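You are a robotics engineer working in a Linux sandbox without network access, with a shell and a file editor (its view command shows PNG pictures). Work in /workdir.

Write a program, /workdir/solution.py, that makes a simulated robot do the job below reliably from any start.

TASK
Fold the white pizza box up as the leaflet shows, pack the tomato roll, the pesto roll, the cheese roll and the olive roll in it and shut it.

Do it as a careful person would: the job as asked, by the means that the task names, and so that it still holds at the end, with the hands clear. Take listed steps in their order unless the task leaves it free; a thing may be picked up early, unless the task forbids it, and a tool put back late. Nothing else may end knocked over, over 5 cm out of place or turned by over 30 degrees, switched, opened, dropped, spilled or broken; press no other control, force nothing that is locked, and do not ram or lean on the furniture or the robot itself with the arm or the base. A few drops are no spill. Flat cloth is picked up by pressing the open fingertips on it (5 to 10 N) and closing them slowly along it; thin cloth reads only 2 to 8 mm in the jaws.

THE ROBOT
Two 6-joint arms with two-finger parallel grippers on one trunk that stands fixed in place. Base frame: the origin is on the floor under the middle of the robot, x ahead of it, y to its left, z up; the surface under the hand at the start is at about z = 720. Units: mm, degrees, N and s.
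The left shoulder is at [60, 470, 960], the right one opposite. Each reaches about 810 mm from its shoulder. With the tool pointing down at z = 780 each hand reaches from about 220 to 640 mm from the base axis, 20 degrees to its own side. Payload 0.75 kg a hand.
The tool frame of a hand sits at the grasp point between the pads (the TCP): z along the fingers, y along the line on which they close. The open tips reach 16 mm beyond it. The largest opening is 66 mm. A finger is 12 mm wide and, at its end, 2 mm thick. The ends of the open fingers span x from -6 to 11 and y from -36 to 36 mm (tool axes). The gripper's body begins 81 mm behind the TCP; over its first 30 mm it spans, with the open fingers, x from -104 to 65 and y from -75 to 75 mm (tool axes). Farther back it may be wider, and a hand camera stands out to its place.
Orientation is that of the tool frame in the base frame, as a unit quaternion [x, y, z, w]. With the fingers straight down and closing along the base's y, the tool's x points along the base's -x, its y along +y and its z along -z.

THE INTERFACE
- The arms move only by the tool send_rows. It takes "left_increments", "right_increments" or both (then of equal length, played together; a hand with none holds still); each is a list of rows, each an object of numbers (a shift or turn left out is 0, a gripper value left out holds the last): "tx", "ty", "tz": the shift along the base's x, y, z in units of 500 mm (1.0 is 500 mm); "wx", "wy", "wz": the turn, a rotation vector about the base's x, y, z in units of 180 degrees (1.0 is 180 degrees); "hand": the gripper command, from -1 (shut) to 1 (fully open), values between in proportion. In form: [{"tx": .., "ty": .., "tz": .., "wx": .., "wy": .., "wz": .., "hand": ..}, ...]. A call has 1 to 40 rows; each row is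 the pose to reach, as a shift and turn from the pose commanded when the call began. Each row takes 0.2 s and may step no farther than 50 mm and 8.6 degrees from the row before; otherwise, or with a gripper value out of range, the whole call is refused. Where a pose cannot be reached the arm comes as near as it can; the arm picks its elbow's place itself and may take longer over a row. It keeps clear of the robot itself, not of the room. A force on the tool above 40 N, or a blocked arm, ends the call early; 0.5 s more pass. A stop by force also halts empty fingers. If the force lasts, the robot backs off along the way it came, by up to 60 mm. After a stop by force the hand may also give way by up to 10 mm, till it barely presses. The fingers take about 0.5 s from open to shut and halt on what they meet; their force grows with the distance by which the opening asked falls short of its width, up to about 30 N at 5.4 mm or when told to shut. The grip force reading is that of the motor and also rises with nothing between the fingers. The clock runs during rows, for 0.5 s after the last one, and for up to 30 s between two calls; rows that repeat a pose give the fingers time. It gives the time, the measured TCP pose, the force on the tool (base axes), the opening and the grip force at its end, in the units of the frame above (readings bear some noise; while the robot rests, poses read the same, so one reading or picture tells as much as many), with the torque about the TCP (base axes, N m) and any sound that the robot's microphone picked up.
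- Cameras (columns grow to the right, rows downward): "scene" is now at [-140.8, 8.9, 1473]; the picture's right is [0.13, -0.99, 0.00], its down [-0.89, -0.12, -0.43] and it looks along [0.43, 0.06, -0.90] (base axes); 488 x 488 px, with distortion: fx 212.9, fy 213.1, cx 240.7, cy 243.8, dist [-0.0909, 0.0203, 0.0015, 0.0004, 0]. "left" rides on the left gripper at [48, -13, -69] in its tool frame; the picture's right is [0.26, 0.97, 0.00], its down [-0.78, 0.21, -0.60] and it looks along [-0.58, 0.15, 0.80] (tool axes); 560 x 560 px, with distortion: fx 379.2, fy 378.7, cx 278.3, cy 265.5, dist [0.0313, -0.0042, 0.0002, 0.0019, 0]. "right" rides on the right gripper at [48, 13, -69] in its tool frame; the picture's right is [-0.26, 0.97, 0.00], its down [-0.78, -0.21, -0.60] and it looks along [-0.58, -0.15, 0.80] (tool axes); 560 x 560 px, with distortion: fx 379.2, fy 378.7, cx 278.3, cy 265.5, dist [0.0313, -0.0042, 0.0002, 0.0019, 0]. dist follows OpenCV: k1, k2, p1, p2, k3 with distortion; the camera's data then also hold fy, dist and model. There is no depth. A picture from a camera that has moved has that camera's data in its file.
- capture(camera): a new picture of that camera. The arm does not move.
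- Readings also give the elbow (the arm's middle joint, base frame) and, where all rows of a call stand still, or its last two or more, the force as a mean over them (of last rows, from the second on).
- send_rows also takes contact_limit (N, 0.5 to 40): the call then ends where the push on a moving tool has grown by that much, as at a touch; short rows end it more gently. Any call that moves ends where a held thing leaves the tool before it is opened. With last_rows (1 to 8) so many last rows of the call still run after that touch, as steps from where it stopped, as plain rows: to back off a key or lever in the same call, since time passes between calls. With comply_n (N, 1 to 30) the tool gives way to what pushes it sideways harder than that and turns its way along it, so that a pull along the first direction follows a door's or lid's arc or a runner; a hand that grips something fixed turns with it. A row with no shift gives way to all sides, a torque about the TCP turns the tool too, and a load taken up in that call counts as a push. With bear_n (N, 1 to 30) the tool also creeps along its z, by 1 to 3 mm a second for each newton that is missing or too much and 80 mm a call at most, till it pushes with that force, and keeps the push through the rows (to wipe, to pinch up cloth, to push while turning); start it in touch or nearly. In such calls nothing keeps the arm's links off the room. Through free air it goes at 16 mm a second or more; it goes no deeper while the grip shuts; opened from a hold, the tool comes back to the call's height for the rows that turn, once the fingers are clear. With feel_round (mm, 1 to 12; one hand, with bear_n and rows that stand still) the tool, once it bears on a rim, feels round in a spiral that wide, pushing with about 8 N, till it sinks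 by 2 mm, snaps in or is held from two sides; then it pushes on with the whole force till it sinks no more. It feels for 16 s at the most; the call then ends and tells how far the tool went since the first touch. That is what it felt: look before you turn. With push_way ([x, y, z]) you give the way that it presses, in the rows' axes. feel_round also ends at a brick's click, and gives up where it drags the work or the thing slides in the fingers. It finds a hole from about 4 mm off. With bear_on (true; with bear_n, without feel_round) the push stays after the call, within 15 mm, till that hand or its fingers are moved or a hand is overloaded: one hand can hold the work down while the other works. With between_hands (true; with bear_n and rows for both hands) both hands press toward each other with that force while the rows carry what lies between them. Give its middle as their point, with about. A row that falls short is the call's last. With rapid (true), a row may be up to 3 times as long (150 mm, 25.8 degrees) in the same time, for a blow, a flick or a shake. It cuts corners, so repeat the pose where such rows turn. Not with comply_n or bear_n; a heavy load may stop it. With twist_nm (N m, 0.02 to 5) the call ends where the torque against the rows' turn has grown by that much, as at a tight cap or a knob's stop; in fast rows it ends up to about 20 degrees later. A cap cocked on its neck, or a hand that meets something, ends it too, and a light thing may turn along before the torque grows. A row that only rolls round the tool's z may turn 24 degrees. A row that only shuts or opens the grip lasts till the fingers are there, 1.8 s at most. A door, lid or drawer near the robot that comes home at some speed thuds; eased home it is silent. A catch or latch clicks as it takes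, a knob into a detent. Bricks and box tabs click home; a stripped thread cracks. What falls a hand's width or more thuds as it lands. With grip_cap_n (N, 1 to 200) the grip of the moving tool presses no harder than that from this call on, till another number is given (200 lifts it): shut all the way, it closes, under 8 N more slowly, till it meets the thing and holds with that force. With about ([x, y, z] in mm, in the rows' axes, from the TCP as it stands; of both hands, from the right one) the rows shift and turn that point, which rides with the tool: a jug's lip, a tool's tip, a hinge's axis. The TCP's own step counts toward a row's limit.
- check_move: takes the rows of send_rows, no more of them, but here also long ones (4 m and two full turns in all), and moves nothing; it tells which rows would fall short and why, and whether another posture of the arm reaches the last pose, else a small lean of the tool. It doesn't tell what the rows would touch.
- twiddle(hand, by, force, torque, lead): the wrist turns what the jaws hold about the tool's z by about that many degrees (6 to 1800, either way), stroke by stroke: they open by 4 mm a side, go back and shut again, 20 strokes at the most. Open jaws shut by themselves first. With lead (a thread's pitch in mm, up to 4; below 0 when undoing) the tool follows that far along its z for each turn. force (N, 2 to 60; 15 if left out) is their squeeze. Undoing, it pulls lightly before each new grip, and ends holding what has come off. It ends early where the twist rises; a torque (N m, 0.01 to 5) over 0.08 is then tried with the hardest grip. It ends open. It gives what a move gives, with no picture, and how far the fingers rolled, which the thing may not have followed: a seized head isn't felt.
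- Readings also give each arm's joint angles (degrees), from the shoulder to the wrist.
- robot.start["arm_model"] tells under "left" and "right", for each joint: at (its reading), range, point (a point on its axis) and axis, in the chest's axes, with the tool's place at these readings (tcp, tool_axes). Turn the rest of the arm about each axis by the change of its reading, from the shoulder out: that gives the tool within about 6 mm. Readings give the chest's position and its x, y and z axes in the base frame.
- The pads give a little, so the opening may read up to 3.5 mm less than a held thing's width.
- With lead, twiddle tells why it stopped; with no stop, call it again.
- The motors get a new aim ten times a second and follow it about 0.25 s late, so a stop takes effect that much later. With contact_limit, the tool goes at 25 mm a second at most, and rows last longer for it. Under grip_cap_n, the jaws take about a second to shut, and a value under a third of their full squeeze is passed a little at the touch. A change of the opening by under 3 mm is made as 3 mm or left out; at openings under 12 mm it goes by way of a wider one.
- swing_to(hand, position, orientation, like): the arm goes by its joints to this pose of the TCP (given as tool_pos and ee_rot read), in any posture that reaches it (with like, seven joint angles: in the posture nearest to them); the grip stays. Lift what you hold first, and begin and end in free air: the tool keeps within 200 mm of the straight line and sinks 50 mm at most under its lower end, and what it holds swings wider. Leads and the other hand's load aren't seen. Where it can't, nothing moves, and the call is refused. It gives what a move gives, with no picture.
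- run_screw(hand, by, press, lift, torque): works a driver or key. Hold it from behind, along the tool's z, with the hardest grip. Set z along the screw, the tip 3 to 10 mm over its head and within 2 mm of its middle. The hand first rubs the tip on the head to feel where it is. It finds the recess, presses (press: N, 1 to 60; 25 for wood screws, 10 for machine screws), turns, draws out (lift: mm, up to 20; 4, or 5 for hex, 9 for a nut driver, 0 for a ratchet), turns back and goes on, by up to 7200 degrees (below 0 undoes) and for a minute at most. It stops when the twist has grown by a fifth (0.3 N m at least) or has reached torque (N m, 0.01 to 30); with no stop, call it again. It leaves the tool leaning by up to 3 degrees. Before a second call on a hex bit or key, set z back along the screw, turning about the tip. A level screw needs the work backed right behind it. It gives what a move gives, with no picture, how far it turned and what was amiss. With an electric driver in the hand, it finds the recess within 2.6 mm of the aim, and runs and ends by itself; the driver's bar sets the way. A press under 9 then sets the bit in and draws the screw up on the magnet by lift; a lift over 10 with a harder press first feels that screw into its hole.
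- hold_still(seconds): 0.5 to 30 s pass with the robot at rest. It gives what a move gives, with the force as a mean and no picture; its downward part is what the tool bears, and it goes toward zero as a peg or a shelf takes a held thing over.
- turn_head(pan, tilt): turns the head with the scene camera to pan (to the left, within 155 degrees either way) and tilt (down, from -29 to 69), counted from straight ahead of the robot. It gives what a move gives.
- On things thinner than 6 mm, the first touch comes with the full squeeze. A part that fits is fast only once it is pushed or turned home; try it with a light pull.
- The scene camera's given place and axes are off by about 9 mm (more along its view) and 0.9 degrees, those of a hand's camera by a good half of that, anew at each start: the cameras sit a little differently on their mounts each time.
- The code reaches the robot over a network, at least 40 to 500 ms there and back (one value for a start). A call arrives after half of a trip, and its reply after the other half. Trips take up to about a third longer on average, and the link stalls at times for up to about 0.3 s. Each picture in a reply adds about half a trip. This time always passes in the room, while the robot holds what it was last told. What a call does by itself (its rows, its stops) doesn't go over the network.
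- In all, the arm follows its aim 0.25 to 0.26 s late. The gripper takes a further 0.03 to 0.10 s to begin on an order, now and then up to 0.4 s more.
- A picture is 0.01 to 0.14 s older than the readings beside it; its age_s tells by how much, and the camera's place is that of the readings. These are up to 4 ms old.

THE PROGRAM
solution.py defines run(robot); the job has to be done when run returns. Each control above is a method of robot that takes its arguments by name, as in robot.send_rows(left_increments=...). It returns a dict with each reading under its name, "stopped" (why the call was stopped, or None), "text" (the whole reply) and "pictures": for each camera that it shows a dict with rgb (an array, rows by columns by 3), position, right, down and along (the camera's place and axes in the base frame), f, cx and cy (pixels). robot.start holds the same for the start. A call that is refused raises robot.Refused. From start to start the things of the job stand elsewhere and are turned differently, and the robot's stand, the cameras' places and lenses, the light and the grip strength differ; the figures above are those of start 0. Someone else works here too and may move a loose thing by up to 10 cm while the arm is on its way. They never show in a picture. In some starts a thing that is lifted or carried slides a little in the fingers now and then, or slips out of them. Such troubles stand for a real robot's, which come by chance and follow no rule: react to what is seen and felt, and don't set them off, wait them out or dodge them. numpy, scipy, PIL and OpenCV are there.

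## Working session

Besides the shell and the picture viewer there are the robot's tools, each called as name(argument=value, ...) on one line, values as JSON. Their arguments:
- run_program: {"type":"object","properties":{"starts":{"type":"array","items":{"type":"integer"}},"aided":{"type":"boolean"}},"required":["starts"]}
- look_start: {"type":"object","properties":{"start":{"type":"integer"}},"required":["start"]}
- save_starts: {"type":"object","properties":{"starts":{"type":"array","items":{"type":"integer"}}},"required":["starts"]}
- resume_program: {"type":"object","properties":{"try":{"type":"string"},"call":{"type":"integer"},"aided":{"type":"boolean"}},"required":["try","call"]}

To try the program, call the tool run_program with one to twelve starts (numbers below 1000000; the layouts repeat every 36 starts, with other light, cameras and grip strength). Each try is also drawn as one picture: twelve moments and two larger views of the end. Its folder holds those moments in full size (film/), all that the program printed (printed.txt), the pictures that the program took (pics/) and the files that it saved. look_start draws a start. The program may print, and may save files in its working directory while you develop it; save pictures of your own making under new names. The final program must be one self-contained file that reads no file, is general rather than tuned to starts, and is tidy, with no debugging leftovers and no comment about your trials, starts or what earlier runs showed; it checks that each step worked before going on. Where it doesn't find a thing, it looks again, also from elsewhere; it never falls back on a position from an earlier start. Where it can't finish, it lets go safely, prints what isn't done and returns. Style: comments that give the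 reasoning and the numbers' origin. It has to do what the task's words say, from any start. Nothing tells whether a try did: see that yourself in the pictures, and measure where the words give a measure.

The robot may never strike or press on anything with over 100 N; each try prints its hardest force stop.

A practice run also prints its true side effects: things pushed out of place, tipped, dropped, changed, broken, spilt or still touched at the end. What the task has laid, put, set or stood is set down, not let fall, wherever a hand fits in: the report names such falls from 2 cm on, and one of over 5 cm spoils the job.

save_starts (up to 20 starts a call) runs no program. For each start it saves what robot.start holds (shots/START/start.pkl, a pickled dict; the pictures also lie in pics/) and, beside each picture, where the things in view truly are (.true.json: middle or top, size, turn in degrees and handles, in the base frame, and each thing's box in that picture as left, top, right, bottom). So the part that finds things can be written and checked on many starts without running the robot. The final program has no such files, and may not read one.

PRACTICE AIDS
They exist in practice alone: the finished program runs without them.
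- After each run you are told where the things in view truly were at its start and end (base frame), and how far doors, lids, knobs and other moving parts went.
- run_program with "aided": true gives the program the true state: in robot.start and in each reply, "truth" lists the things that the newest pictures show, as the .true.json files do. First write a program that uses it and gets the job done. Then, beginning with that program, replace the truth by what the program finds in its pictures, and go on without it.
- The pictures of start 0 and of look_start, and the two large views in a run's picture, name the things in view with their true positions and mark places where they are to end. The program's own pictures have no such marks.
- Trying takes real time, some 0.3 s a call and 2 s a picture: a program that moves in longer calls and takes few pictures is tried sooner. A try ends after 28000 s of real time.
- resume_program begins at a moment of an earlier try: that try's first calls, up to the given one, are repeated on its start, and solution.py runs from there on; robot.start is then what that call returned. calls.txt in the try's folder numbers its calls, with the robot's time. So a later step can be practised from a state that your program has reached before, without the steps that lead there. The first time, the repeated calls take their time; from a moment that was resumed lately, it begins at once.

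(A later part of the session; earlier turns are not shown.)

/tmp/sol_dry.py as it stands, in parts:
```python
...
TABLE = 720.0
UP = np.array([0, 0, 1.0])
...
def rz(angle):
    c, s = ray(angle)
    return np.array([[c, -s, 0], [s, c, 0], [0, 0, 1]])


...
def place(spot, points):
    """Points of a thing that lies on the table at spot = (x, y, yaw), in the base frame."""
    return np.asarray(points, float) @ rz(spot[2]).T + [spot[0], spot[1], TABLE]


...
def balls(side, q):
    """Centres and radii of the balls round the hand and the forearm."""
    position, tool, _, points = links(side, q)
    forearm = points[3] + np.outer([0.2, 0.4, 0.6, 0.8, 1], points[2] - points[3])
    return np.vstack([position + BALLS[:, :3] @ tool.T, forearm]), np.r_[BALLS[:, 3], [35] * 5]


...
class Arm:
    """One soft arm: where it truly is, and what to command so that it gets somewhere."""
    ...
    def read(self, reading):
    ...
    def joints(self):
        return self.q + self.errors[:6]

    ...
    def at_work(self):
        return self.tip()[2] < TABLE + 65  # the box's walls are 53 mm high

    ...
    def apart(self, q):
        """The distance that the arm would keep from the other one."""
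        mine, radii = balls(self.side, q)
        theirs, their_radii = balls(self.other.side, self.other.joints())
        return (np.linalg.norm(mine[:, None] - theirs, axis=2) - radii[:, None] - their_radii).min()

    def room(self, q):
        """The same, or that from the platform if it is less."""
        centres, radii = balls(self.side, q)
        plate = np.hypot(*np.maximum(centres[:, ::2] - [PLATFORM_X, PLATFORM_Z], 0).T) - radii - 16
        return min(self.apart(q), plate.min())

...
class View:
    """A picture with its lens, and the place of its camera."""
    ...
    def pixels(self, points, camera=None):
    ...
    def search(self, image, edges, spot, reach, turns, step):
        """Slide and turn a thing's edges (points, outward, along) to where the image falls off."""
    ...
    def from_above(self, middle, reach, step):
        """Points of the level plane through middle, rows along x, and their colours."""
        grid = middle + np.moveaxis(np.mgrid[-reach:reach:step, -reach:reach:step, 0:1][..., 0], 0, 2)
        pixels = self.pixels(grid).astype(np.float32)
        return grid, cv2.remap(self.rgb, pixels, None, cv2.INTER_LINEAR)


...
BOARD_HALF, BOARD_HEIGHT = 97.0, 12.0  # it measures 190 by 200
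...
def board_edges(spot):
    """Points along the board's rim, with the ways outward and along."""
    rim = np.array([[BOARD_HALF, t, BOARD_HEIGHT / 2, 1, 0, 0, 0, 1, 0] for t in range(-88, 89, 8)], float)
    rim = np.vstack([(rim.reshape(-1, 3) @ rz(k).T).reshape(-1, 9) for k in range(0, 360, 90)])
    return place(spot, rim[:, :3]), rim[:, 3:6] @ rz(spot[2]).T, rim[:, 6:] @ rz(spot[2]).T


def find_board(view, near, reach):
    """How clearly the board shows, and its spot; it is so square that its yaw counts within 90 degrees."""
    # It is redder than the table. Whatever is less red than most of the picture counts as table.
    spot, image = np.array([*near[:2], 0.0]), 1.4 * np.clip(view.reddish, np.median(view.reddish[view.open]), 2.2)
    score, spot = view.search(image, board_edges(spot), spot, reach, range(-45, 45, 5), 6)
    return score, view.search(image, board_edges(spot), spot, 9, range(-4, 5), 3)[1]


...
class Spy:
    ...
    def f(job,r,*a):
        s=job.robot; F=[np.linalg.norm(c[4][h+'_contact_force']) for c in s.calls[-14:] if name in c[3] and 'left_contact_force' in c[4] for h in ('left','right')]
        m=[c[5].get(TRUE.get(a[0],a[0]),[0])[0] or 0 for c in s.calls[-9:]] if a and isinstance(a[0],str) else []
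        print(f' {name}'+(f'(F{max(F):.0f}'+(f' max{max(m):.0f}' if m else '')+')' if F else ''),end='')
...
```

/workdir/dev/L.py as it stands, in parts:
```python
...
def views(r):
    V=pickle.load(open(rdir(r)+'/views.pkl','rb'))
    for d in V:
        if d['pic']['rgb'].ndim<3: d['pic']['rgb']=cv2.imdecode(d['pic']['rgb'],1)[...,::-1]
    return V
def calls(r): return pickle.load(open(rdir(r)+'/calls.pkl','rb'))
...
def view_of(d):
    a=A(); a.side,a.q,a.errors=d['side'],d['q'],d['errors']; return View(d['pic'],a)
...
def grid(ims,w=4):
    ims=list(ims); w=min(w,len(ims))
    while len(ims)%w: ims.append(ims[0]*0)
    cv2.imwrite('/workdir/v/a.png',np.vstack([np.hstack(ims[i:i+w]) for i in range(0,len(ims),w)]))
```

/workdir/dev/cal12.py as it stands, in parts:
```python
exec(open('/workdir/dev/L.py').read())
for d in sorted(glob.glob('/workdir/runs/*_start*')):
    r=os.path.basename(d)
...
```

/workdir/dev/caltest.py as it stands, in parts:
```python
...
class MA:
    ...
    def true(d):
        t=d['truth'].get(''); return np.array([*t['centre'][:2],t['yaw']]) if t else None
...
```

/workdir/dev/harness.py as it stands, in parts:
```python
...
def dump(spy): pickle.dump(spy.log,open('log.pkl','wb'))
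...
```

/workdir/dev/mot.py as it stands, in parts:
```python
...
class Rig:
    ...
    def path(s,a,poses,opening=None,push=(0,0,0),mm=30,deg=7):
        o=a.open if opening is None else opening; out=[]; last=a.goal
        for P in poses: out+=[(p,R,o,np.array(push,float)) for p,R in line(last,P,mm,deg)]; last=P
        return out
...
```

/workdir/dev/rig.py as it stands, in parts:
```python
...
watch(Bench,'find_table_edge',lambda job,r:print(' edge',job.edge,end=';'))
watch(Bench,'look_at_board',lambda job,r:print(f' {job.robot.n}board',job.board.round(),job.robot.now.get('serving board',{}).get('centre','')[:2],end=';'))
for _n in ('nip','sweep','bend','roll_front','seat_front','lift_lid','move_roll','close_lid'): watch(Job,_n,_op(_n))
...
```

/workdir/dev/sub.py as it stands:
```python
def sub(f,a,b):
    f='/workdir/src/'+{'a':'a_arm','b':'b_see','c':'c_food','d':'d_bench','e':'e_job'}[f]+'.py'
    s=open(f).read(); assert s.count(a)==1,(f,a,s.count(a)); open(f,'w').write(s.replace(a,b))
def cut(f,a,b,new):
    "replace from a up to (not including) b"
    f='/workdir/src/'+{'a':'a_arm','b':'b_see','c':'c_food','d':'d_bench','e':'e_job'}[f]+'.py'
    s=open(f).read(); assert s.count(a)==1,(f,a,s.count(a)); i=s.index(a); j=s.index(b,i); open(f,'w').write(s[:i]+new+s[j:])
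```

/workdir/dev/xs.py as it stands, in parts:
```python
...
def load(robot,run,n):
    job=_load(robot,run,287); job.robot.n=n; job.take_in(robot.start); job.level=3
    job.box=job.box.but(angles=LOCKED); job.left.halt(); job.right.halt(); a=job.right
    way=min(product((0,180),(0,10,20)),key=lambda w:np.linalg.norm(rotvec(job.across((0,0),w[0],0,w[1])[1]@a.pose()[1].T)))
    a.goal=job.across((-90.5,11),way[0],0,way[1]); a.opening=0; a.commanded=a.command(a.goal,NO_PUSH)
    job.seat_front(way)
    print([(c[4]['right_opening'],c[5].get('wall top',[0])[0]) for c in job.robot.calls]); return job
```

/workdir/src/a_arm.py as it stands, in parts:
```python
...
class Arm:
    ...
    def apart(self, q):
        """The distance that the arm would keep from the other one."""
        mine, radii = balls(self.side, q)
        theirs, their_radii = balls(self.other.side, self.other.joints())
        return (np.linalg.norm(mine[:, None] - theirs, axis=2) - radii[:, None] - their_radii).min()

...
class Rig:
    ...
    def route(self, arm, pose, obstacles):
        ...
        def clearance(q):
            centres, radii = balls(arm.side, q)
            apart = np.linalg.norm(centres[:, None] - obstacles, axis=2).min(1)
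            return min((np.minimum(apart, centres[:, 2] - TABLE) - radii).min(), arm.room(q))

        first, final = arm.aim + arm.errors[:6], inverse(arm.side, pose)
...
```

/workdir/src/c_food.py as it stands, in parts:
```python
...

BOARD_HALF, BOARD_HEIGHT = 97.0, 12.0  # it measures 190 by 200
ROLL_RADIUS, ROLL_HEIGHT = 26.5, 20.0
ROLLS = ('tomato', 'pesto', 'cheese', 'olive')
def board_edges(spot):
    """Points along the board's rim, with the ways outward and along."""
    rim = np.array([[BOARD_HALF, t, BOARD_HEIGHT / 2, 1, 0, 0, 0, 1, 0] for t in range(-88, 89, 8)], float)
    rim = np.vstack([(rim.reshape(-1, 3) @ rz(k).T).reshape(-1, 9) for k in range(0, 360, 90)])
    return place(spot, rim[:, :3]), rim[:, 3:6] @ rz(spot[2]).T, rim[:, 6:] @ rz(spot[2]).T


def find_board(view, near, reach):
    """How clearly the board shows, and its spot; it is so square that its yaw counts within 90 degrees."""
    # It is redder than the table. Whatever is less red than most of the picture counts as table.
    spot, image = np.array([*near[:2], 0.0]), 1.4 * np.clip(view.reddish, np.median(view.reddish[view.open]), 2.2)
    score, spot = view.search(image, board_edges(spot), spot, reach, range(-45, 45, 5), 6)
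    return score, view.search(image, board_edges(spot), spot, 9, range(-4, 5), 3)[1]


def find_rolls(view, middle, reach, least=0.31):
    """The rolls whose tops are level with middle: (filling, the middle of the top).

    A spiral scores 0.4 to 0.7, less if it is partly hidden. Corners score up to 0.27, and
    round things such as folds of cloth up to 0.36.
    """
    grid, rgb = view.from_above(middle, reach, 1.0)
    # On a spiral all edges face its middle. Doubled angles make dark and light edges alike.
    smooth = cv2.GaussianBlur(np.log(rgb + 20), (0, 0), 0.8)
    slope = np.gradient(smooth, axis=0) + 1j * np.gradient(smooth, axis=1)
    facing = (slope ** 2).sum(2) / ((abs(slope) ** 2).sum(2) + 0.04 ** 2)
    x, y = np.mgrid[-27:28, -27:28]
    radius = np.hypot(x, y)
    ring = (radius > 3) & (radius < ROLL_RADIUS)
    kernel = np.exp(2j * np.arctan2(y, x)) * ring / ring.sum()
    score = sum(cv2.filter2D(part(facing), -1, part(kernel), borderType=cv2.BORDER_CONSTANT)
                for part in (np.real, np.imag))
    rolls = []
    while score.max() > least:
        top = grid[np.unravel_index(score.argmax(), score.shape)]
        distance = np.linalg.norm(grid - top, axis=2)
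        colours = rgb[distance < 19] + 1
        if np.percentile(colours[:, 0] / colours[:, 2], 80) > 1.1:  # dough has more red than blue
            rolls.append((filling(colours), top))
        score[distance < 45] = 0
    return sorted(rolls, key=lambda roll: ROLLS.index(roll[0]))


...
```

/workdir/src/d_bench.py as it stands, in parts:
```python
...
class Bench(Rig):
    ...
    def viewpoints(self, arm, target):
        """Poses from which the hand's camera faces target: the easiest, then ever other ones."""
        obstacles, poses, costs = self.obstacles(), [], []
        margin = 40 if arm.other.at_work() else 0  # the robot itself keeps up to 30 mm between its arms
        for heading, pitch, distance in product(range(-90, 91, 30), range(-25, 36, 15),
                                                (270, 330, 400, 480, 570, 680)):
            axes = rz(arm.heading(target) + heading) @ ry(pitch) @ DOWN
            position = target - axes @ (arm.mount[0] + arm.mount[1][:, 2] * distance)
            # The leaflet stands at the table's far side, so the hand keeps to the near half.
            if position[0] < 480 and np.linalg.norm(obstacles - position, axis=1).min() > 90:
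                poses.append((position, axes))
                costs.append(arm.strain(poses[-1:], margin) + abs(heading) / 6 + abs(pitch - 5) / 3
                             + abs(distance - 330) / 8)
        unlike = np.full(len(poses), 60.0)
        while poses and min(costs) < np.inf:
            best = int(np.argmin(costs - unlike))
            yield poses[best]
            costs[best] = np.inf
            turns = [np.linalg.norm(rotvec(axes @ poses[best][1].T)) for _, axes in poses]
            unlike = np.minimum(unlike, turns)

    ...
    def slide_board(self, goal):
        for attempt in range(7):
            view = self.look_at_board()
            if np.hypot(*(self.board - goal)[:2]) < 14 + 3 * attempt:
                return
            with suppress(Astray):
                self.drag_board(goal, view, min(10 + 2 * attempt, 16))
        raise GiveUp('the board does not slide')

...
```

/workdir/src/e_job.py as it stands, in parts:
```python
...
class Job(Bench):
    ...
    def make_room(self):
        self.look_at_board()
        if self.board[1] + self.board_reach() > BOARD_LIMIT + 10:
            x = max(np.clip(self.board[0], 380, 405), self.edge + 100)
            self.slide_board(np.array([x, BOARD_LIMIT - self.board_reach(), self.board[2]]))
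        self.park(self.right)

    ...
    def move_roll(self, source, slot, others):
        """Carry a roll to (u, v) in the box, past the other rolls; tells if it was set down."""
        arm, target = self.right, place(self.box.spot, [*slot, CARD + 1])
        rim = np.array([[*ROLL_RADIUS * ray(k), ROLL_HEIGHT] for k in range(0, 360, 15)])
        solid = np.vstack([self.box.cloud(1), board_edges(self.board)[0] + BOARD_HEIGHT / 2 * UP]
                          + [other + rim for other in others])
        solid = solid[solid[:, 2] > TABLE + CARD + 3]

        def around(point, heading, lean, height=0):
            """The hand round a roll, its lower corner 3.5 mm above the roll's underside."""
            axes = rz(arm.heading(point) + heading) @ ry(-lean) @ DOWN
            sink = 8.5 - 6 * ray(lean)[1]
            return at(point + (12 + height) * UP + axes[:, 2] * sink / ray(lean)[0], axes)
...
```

View /workdir/v/a.png

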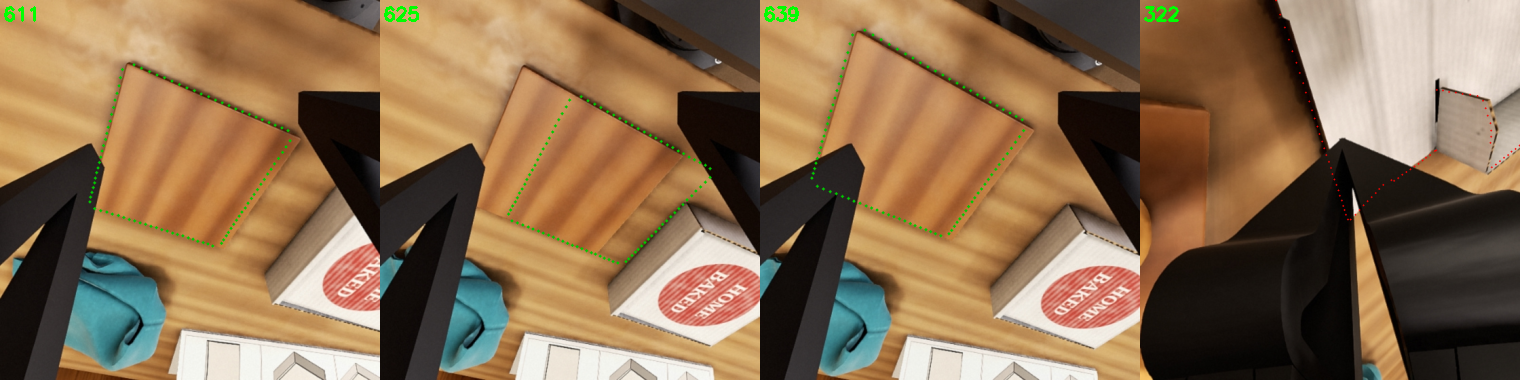

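```bash
cd /workdir && cat > dev/bset.py <<'E'
exec(open('/workdir/dev/L.py').read())
S=[]
for d in sorted(glob.glob('/workdir/runs/*_start*')):
    r=os.path.basename(d)
    if int(r[:3]) not in (103,104,106) or not os.path.exists(d+'/views.pkl'): continue
    V=views(r[:3]+':'+r[9:]); k=0
    for v in V:
        if 'look_at_board' in v['why'] and 'serving board' in v['truth']:
            k+=1
            if k in (2,5,6): continue
            t=v['truth']['serving board']; S.append((r,v,np.array([*t['centre'][:2],t['yaw']])))
pickle.dump(S,open('/tmp/bset.pkl','wb')); print(len(S))
ims=[]
for r,v,t in S[::len(S)//24][:24]:
    w=view_of(v); g,rgb=w.from_above(np.array([*t[:2],732]),180,1.5)
    px=w.pixels(g).astype(np.float32); x=cv2.remap(w.reddish,px,None,cv2.INTER_LINEAR); m=np.median(w.reddish[w.open])
    im=cv2.applyColorMap(np.clip((x-m+.4)*160,0,255).astype(np.uint8),cv2.COLORMAP_JET); cv2.putText(im,'%s %.2f'%(r[9:],m),(3,15),0,.5,(255,255,255),1); ims.append(im)
grid(ims,6)
E
python3 dev/bset.py
```

```text
166
```

View /workdir/v/a.png

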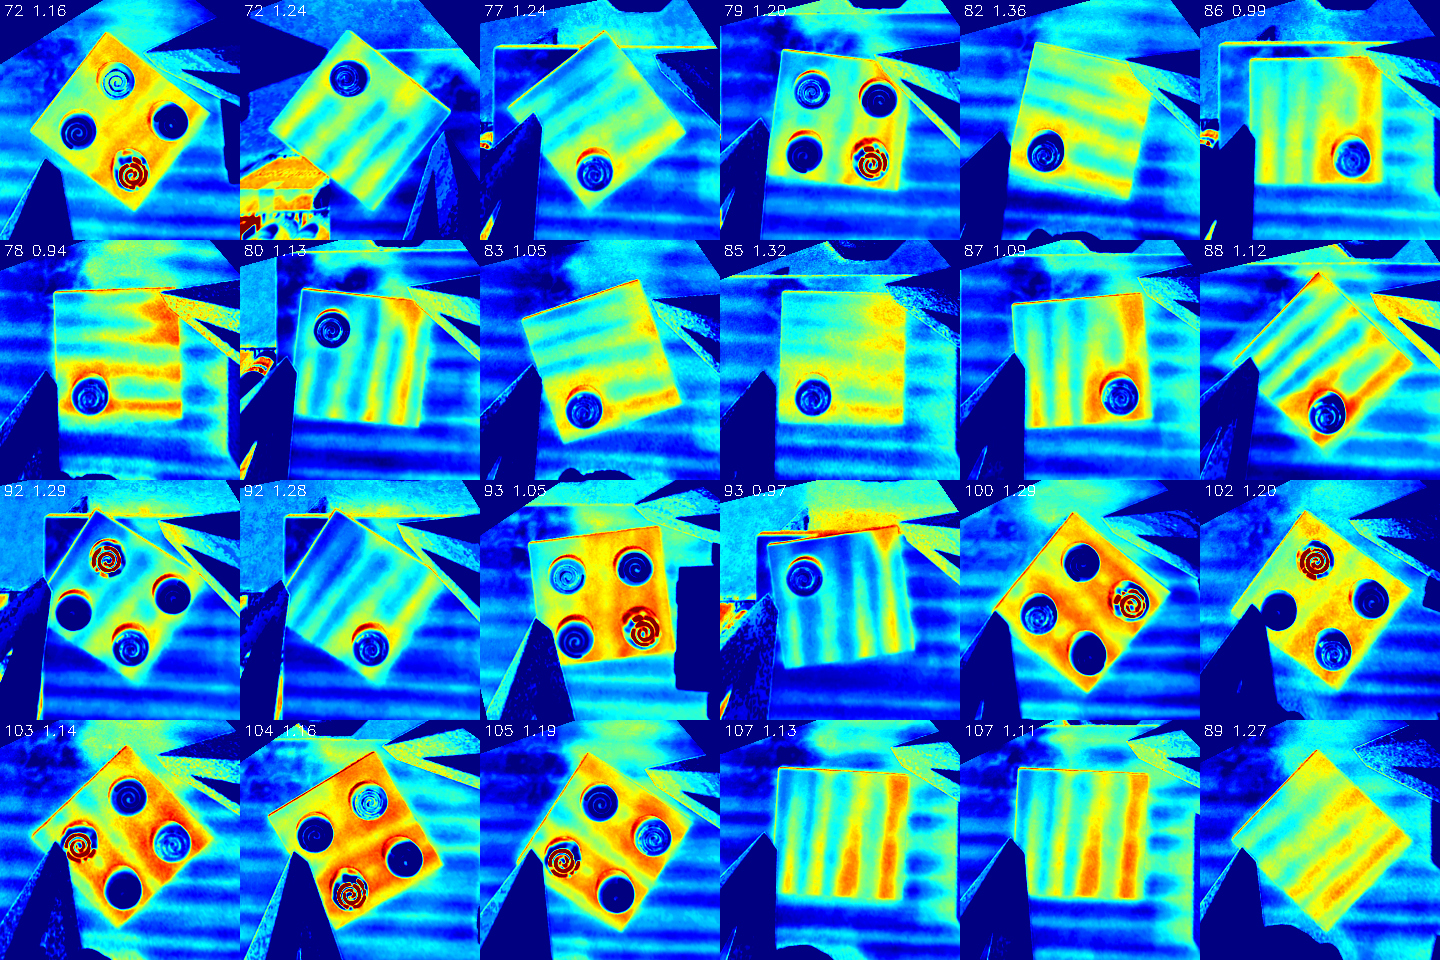

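```bash
cd /workdir && cat > dev/beval.py <<'E'
exec(open('/workdir/dev/L.py').read())
S=pickle.load(open('/tmp/bset.pkl','rb'))
def hue(w):
    r,g,b=np.moveaxis(cv2.GaussianBlur(w.rgb,(0,0),.8),2,0); return (r-g)/(np.maximum(r-b,0)+10)
ims=[]
for r,v,t in S[::len(S)//24][:24]:
    w=view_of(v); g,rgb=w.from_above(np.array([*t[:2],732]),180,2)
    h=hue(w); px=w.pixels(g).astype(np.float32); x=cv2.remap(h,px,None,cv2.INTER_LINEAR); m=np.median(h[w.open])
    im=cv2.applyColorMap(np.clip((x-m+.1)*700,0,255).astype(np.uint8),cv2.COLORMAP_JET); cv2.putText(im,'%s %.2f'%(r[9:],m),(3,15),0,.5,(255,255,255),1); ims.append(im)
grid(ims,6)
E
python3 dev/beval.py
```

```text
(no output)
```

View /workdir/v/a.png

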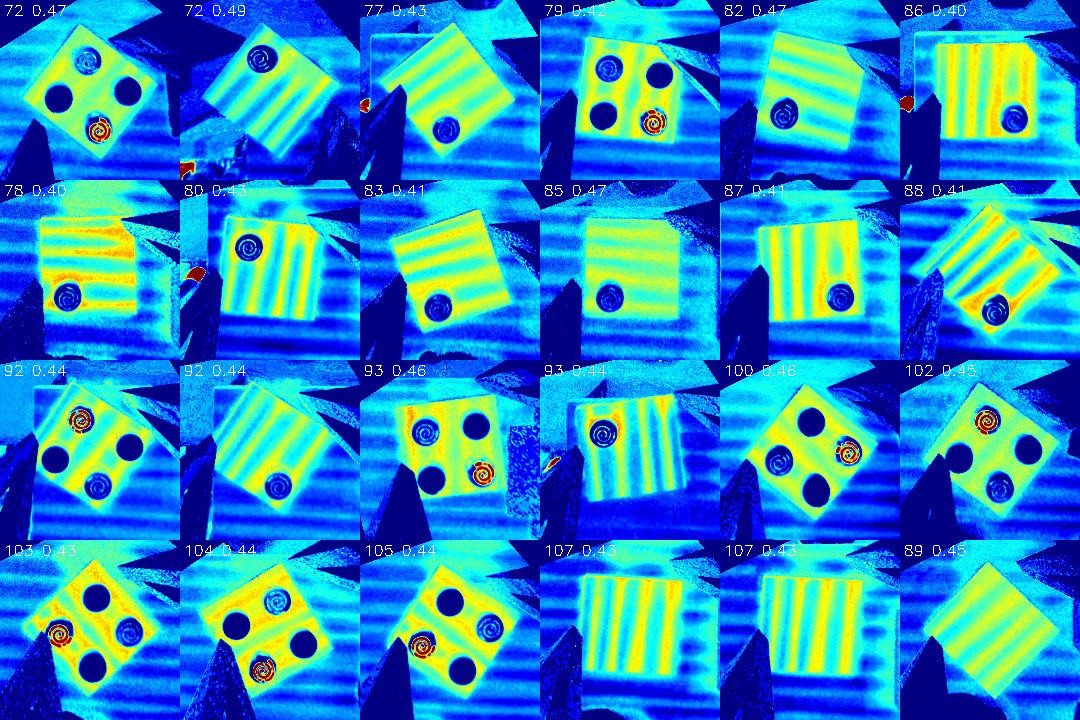

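```bash
cd /workdir && cat > dev/beval.py <<'E'
exec(open('/workdir/dev/L.py').read())
from multiprocessing import Pool
S=pickle.load(open('/tmp/bset.pkl','rb'))
def rect(spot,z=12):
    rim=np.vstack([(np.array([[h,t,z,1,0,0,0,1,0] for t in range(-88,89,8)],float).reshape(-1,3)@rz(k).T).reshape(-1,9) for k,h in zip(range(0,360,90),(95,100,95,100))])
    return place(spot, rim[:, :3]), rim[:, 3:6] @ rz(spot[2]).T, rim[:, 6:] @ rz(spot[2]).T
def variant(w,near,sig,gain,clip):
    img=np.clip(w.reddish,np.median(w.reddish[w.open])-clip,2.2); img=gain*(img-cv2.GaussianBlur(img,(0,0),sig))
    spot=np.array([*near[:2],0.]); sc,spot=w.search(img,board_edges(spot),spot,140,range(-45,45,5),6)
    s2,spot=max((w.search(img,rect(spot+[0,0,k]),spot+[0,0,k],12,range(-4,5),2) for k in(0,90)),key=lambda b:b[0])
    return s2,spot
VAR=[None,(4,6,0),(4,6,.2),(4,3,.2),(2.5,10,.2)]
def one(s):
    r,v,t=s; w=view_of(v); o=[]
    for p in VAR:
        sc,sp=find_board(w,v['board'],140) if p is None else variant(w,v['board'],*p)
        o.append([sc,*(sp-t)[:2],((sp-t)[2]+45)%90-45])
    return o
R=np.array(Pool(2).map(one,S)); names=np.array([s[0] for s in S])
for i,p in enumerate(VAR):
    X=R[:,i]; e=np.zeros(len(X))
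    for n in set(names): m=names==n; e[m]=np.hypot(*(X[m,1:3]-np.median(X[m,1:3],0)).T)
    a=np.hypot(*X[:,1:3].T)
    print(p,'abs',np.percentile(a,[50,90,98,100]),'rel',np.percentile(e,[50,90,98,100]),'score*100',np.percentile(X[:,0]*100,[0,2,10,50]),[(names[k],round(X[k,0],2)) for k in np.where(a>25)[0]])
E
time python3 dev/beval.py
```

```text
None abs [ 8.6 12.8 19.5 54.5] rel [ 3.2 11.2 14.2 47.8] score*100 [37.7 49.8 55.7 68.8] [(np.str_('106_start107'), np.float64(0.77))]
(4, 6, 0) abs [ 5.3  9.1 39.7 84.1] rel [ 1.4  3.3 40.3 83.1] score*100 [32.4 40.9 54.2 67.8] [(np.str_('106_start107'), np.float64(0.54)), (np.str_('106_start107'), np.float64(0.42)), (np.str_('106_start107'), np.float64(0.38)), (np.str_('106_start99'), np.float64(0.32))]
(4, 6, 0.2) abs [  5.4  10.3  94.5 138.4] rel [  1.6  10.5  49.1 115.2] score*100 [36.7 40.5 51.1 67.4] [(np.str_('104_start85'), np.float64(0.43)), (np.str_('104_start85'), np.float64(0.51)), (np.str_('104_start87'), np.float64(0.39)), (np.str_('106_start107'), np.float64(0.53)), (np.str_('106_start107'), np.float64(0.4)), (np.str_('106_start107'), np.float64(0.46)), (np.str_('106_start107'), np.float64(0.44)), (np.str_('106_start107'), np.float64(0.41)), (np.str_('106_start107'), np.float64(0.45))]
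(4, 3, 0.2) abs [  5.4   9.7  92.4 115.6] rel [  1.6   4.9  96.2 120.6] score*100 [29.  32.3 45.3 57.8] [(np.str_('104_start78'), np.float64(0.33)), (np.str_('104_start93'), np.float64(0.33)), (np.str_('106_start104'), np.float64(0.31)), (np.str_('106_start107'), np.float64(0.49)), (np.str_('106_start107'), np.float64(0.34)), (np.str_('106_start107'), np.float64(0.33)), (np.str_('106_start107'), np.float64(0.32)), (np.str_('106_start99'), np.float64(0.29))]
(2.5, 10, 0.2) abs [  5.4  10.6 106.5 134. ] rel [  1.9   7.3  94.5 110.5] score*100 [30.7 38.9 48.1 64.4] [(np.str_('104_start78'), np.float64(0.4)), (np.str_('104_start85'), np.float64(0.36)), (np.str_('104_start93'), np.float64(0.4)), (np.str_('106_start107'), np.float64(0.52)), (np.str_('106_start107'), np.float64(0.39)), (np.str_('106_start107'), np.float64(0.42)), (np.str_('106_start107'), np.float64(0.41)), (np.str_('106_start107'), np.float64(0.42)), (np.str_('106_start107'), np.float64(0.46)), (np.str_('106_start99'), np.float64(0.31))]
real	2m15.714s
user	4m24.153s
sys	0m0.985s
```

```bash
cd /workdir && python3 - <<'E'
s=open('dev/beval.py').read()
a=s.index('def variant'); b=s.index('def one')
s=s[:a]+'''def variant(w,near,sig,gain,clip,keep):
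    sc,spot=w.coarse
    img=np.clip(w.reddish,np.median(w.reddish[w.open])-clip,2.2); img=gain*(img-keep*cv2.GaussianBlur(img,(0,0),sig))
    s2,spot=max((w.search(img,rect(spot+[0,0,k]),spot+[0,0,k],70,np.arange(-3,3.1,1.5),2.5) for k in(0,90)),key=lambda b:b[0])
    return s2,spot
VAR=[None,(4,6,0,1),(4,6,.2,1),(4,6,0,.85),(4,3,0,0),(6,5,0,1)]
'''+s[b:]
s=s.replace("w=view_of(v); o=[]","w=view_of(v); o=[]; w.coarse=find_board(w,v['board'],140)").replace("find_board(w,v['board'],140) if","w.coarse if").replace("(names[k],round(X[k,0],2))","f'{names[k][9:]}:{X[k,0]:.2f}'")
open('dev/beval.py','w').write(s)
E
time python3 dev/beval.py
```

```text
None abs [ 8.6 12.8 19.5 54.5] rel [ 3.2 11.2 14.2 47.8] score*100 [37.7 49.8 55.7 68.8] ['107:0.77']
(4, 6, 0, 1) abs [ 5.4  9.2 11.  23.8] rel [ 1.5  3.3  5.4 21.3] score*100 [46.4 49.1 54.9 67.3] []
(4, 6, 0.2, 1) abs [ 5.3  9.  11.  15. ] rel [ 1.6  3.8  5.5 12.6] score*100 [46.8 48.9 54.1 66.7] []
(4, 6, 0, 0.85) abs [ 5.5  9.  11.  23.8] rel [ 1.6  3.5  6.1 22.7] score*100 [50.9 55.2 61.2 71.8] []
(4, 3, 0, 0) abs [ 5.6  9.6 11.8 14. ] rel [ 1.6  4.3  8.7 12.5] score*100 [53.8 58.6 68.6 77.9] []
(6, 5, 0, 1) abs [ 5.5  9.4 11.2 23.8] rel [ 1.5  3.6  5.8 23. ] score*100 [50.2 53.1 58.3 70.8] []
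real	2m1.221s
user	3m52.040s
sys	0m3.748s
```

```bash
cd /workdir && cat > /tmp/e.py <<'E'
exec(open('/workdir/dev/sub.py').read())
cut('c','BOARD_HALF, BOARD_HEIGHT','ROLL_RADIUS, ROLL','BOARD_HALF, BOARD_HEIGHT = (95.0, 100.0), 12.0\n')
cut('c','    rim = np.array([[BOARD_HALF','    return place(spot, rim',"""    rim = np.array([(np.array([[half, t, BOARD_HEIGHT], [1, 0, 0], [0, 1, 0]]) @ rz(90 * k).T).ravel()
                    for k, half in enumerate(2 * BOARD_HALF) for t in range(-88, 89, 8)])
""")
cut('c','def find_board','def find_rolls','''def find_board(view, near, reach):
    """How clearly the board shows, and its spot; it is so square that its yaw may be 90 degrees off."""
    # It is redder than the table. Whatever is less red than most of the picture counts as table.
    spot, table = np.array([*near[:2], 0.0]), np.median(view.reddish[view.open])
    image = 1.4 * np.clip(view.reddish, table, 2.2)
    score, spot = view.search(image, board_edges(spot), spot, reach, range(-90, 90, 5), 6)
    # Its grain and the shadows are as strong as its rim, but soft.
    image = 6 * np.clip(view.reddish, table - 0.2, 2.2)
    image -= cv2.GaussianBlur(image, (0, 0), 4)
    turns = np.add.outer((0, 90), np.linspace(-3, 3, 5)).ravel()
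    return score, view.search(image, board_edges(spot), spot, 70, turns, 2.5)[1]


''')
sub('e',"board_edges(self.board)[0] + BOARD_HEIGHT / 2 * UP]","board_edges(self.board)[0]]")
sub('d',"min(10 + 2 * attempt, 16))","(10, 8, 12)[attempt % 3])")
E
python3 /tmp/e.py; sed -i 's/^VAR=.*/VAR=[None]/' dev/beval.py; python3 dev/beval.py
cat > /tmp/q.py <<'E'
exec(open('/workdir/dev/L.py').read())
import json
E=[]
for s in range(72):
    if not os.path.exists(f'shots/{s}/start.pkl'): continue
    st=pickle.load(open(f'shots/{s}/start.pkl','rb')); sc,sp=find_board(View(st['pictures']['scene']),(430,-150),240)
    T=json.load(open((glob.glob(f'shots/{s}/pics/*scene*.true.json')+glob.glob(f'shots/{s}/*scene*.true.json'))[0]))['things']
    R=[t['centre'][:2] for t in T if t['name'].endswith(' roll')]; B=[t['centre'][:2] for t in T if 'board' in t['name']]
    t=B[0] if B else np.mean(R,0)
    E.append((s,round(sc,2),round(np.hypot(*(sp[:2]-t)))))
print(len(E),[e for e in E if e[2]>30 or e[1]<.55])
for d in sorted(glob.glob('/workdir/runs/10[3-6]_start*')):
    CK={int(f.split('_')[-1][:-4]):f for f in glob.glob(d+'/ck_*.pkl')}
    for c in pickle.load(open(d+'/calls.pkl','rb')):
        if 'other arm' in c[4]['text']:
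            s=pickle.load(open(CK[max([k for k in CK if k<=c[0]] or [min(CK)])],'rb')); o=[]
            for k in (1,0):
                A_=[]
                for side in('left','right'):
                    a=Arm.__new__(Arm); a.side=side; a.errors=k*s[side]['errors']; a.read(c[4]); A_.append(a)
                A_[0].other=A_[1]; o.append(A_[0].apart(A_[0].joints()))
                (m,r1),(t,r2)=(balls(a.side,a.joints()) for a in A_); D=np.linalg.norm(m[:,None]-t,axis=2)-r1[:,None]-r2
            print(d[-12:],c[0],np.array(o),np.unravel_index(D.argmin(),D.shape),c[3][:2])
E
python3 /tmp/q.py
```

```text
None abs [ 5.5  9.  11.  12. ] rel [1.4 3.6 5.4 7. ] score*100 [45.4 48.6 55.2 74.3] []
38 [(3, np.float64(0.89), 31), (13, np.float64(0.81), 31), (26, np.float64(0.84), 40)]
106_start102 405 [33.1 24.5] (np.int64(12), np.int64(15)) ['pinch', 'hover']
106_start103 392 [38.7 28.9] (np.int64(1), np.int64(16)) ['pinch', 'hover']
106_start107 423 [32.6 28.2] (np.int64(1), np.int64(15)) ['pinch', 'hover']
```

```bash
cd /workdir && cat > /tmp/e.py <<'E'
exec(open('/workdir/dev/sub.py').read())
sub('a','''        """The distance that the arm would keep from the other one."""
        mine, radii = balls(self.side, q)
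        theirs, their_radii = balls(self.other.side, self.other.joints())''','''        """The distance that the arm would keep from the other one, as the robot reckons it."""
        mine, radii = balls(self.side, q - self.errors[:6])
        theirs, their_radii = balls(self.other.side, self.other.q)''')
sub('a',"""            return min((np.minimum(apart, centres[:, 2] - TABLE) - radii).min(), arm.room(q))
""","""            things = (np.minimum(apart, centres[:, 2] - TABLE) - radii).min()
            return min(things, arm.room(q), arm.apart(q) - 20)  # the robot keeps 30 mm between its arms
""")
sub('d',"        margin = 40 if arm.other.at_work() else 0  # the robot itself keeps up to 30 mm between its arms\n","        margin = 40 if arm.other.at_work() else 0  # an idle hand would make way\n")
E
python3 /tmp/e.py; cat dev/dryall; (P=2 dev/dryall > /dev/null 2>&1 &) ; sleep 570; cat /tmp/dry.out
```

```text
#!/bin/bash
cd /workdir; cat src/*.py dev/rig.py > /tmp/sol_dry.py
seq 0 35 | SOL=/tmp/sol_dry.py xargs -P${P:-1} -I{} sh -c 'python3 dev/dry2.py {} 2>&1 | grep -E "FAILED|WARN|Error" | sed "s/^/{}: /"' > /tmp/dry.out 2>&1; echo done >> /tmp/dry.out
26:  survey_box(F1) survey_board(F1)DRY WARN few views right 6
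26: FAILED 431 GiveUp('the right hand cannot reach [541.  56. 748.]') ['put_board_back:1851', 'slide_board:1252', 'g:1901', 'drag_board:1269', 'lean_at:1266', 'choose:331'] 
done
```

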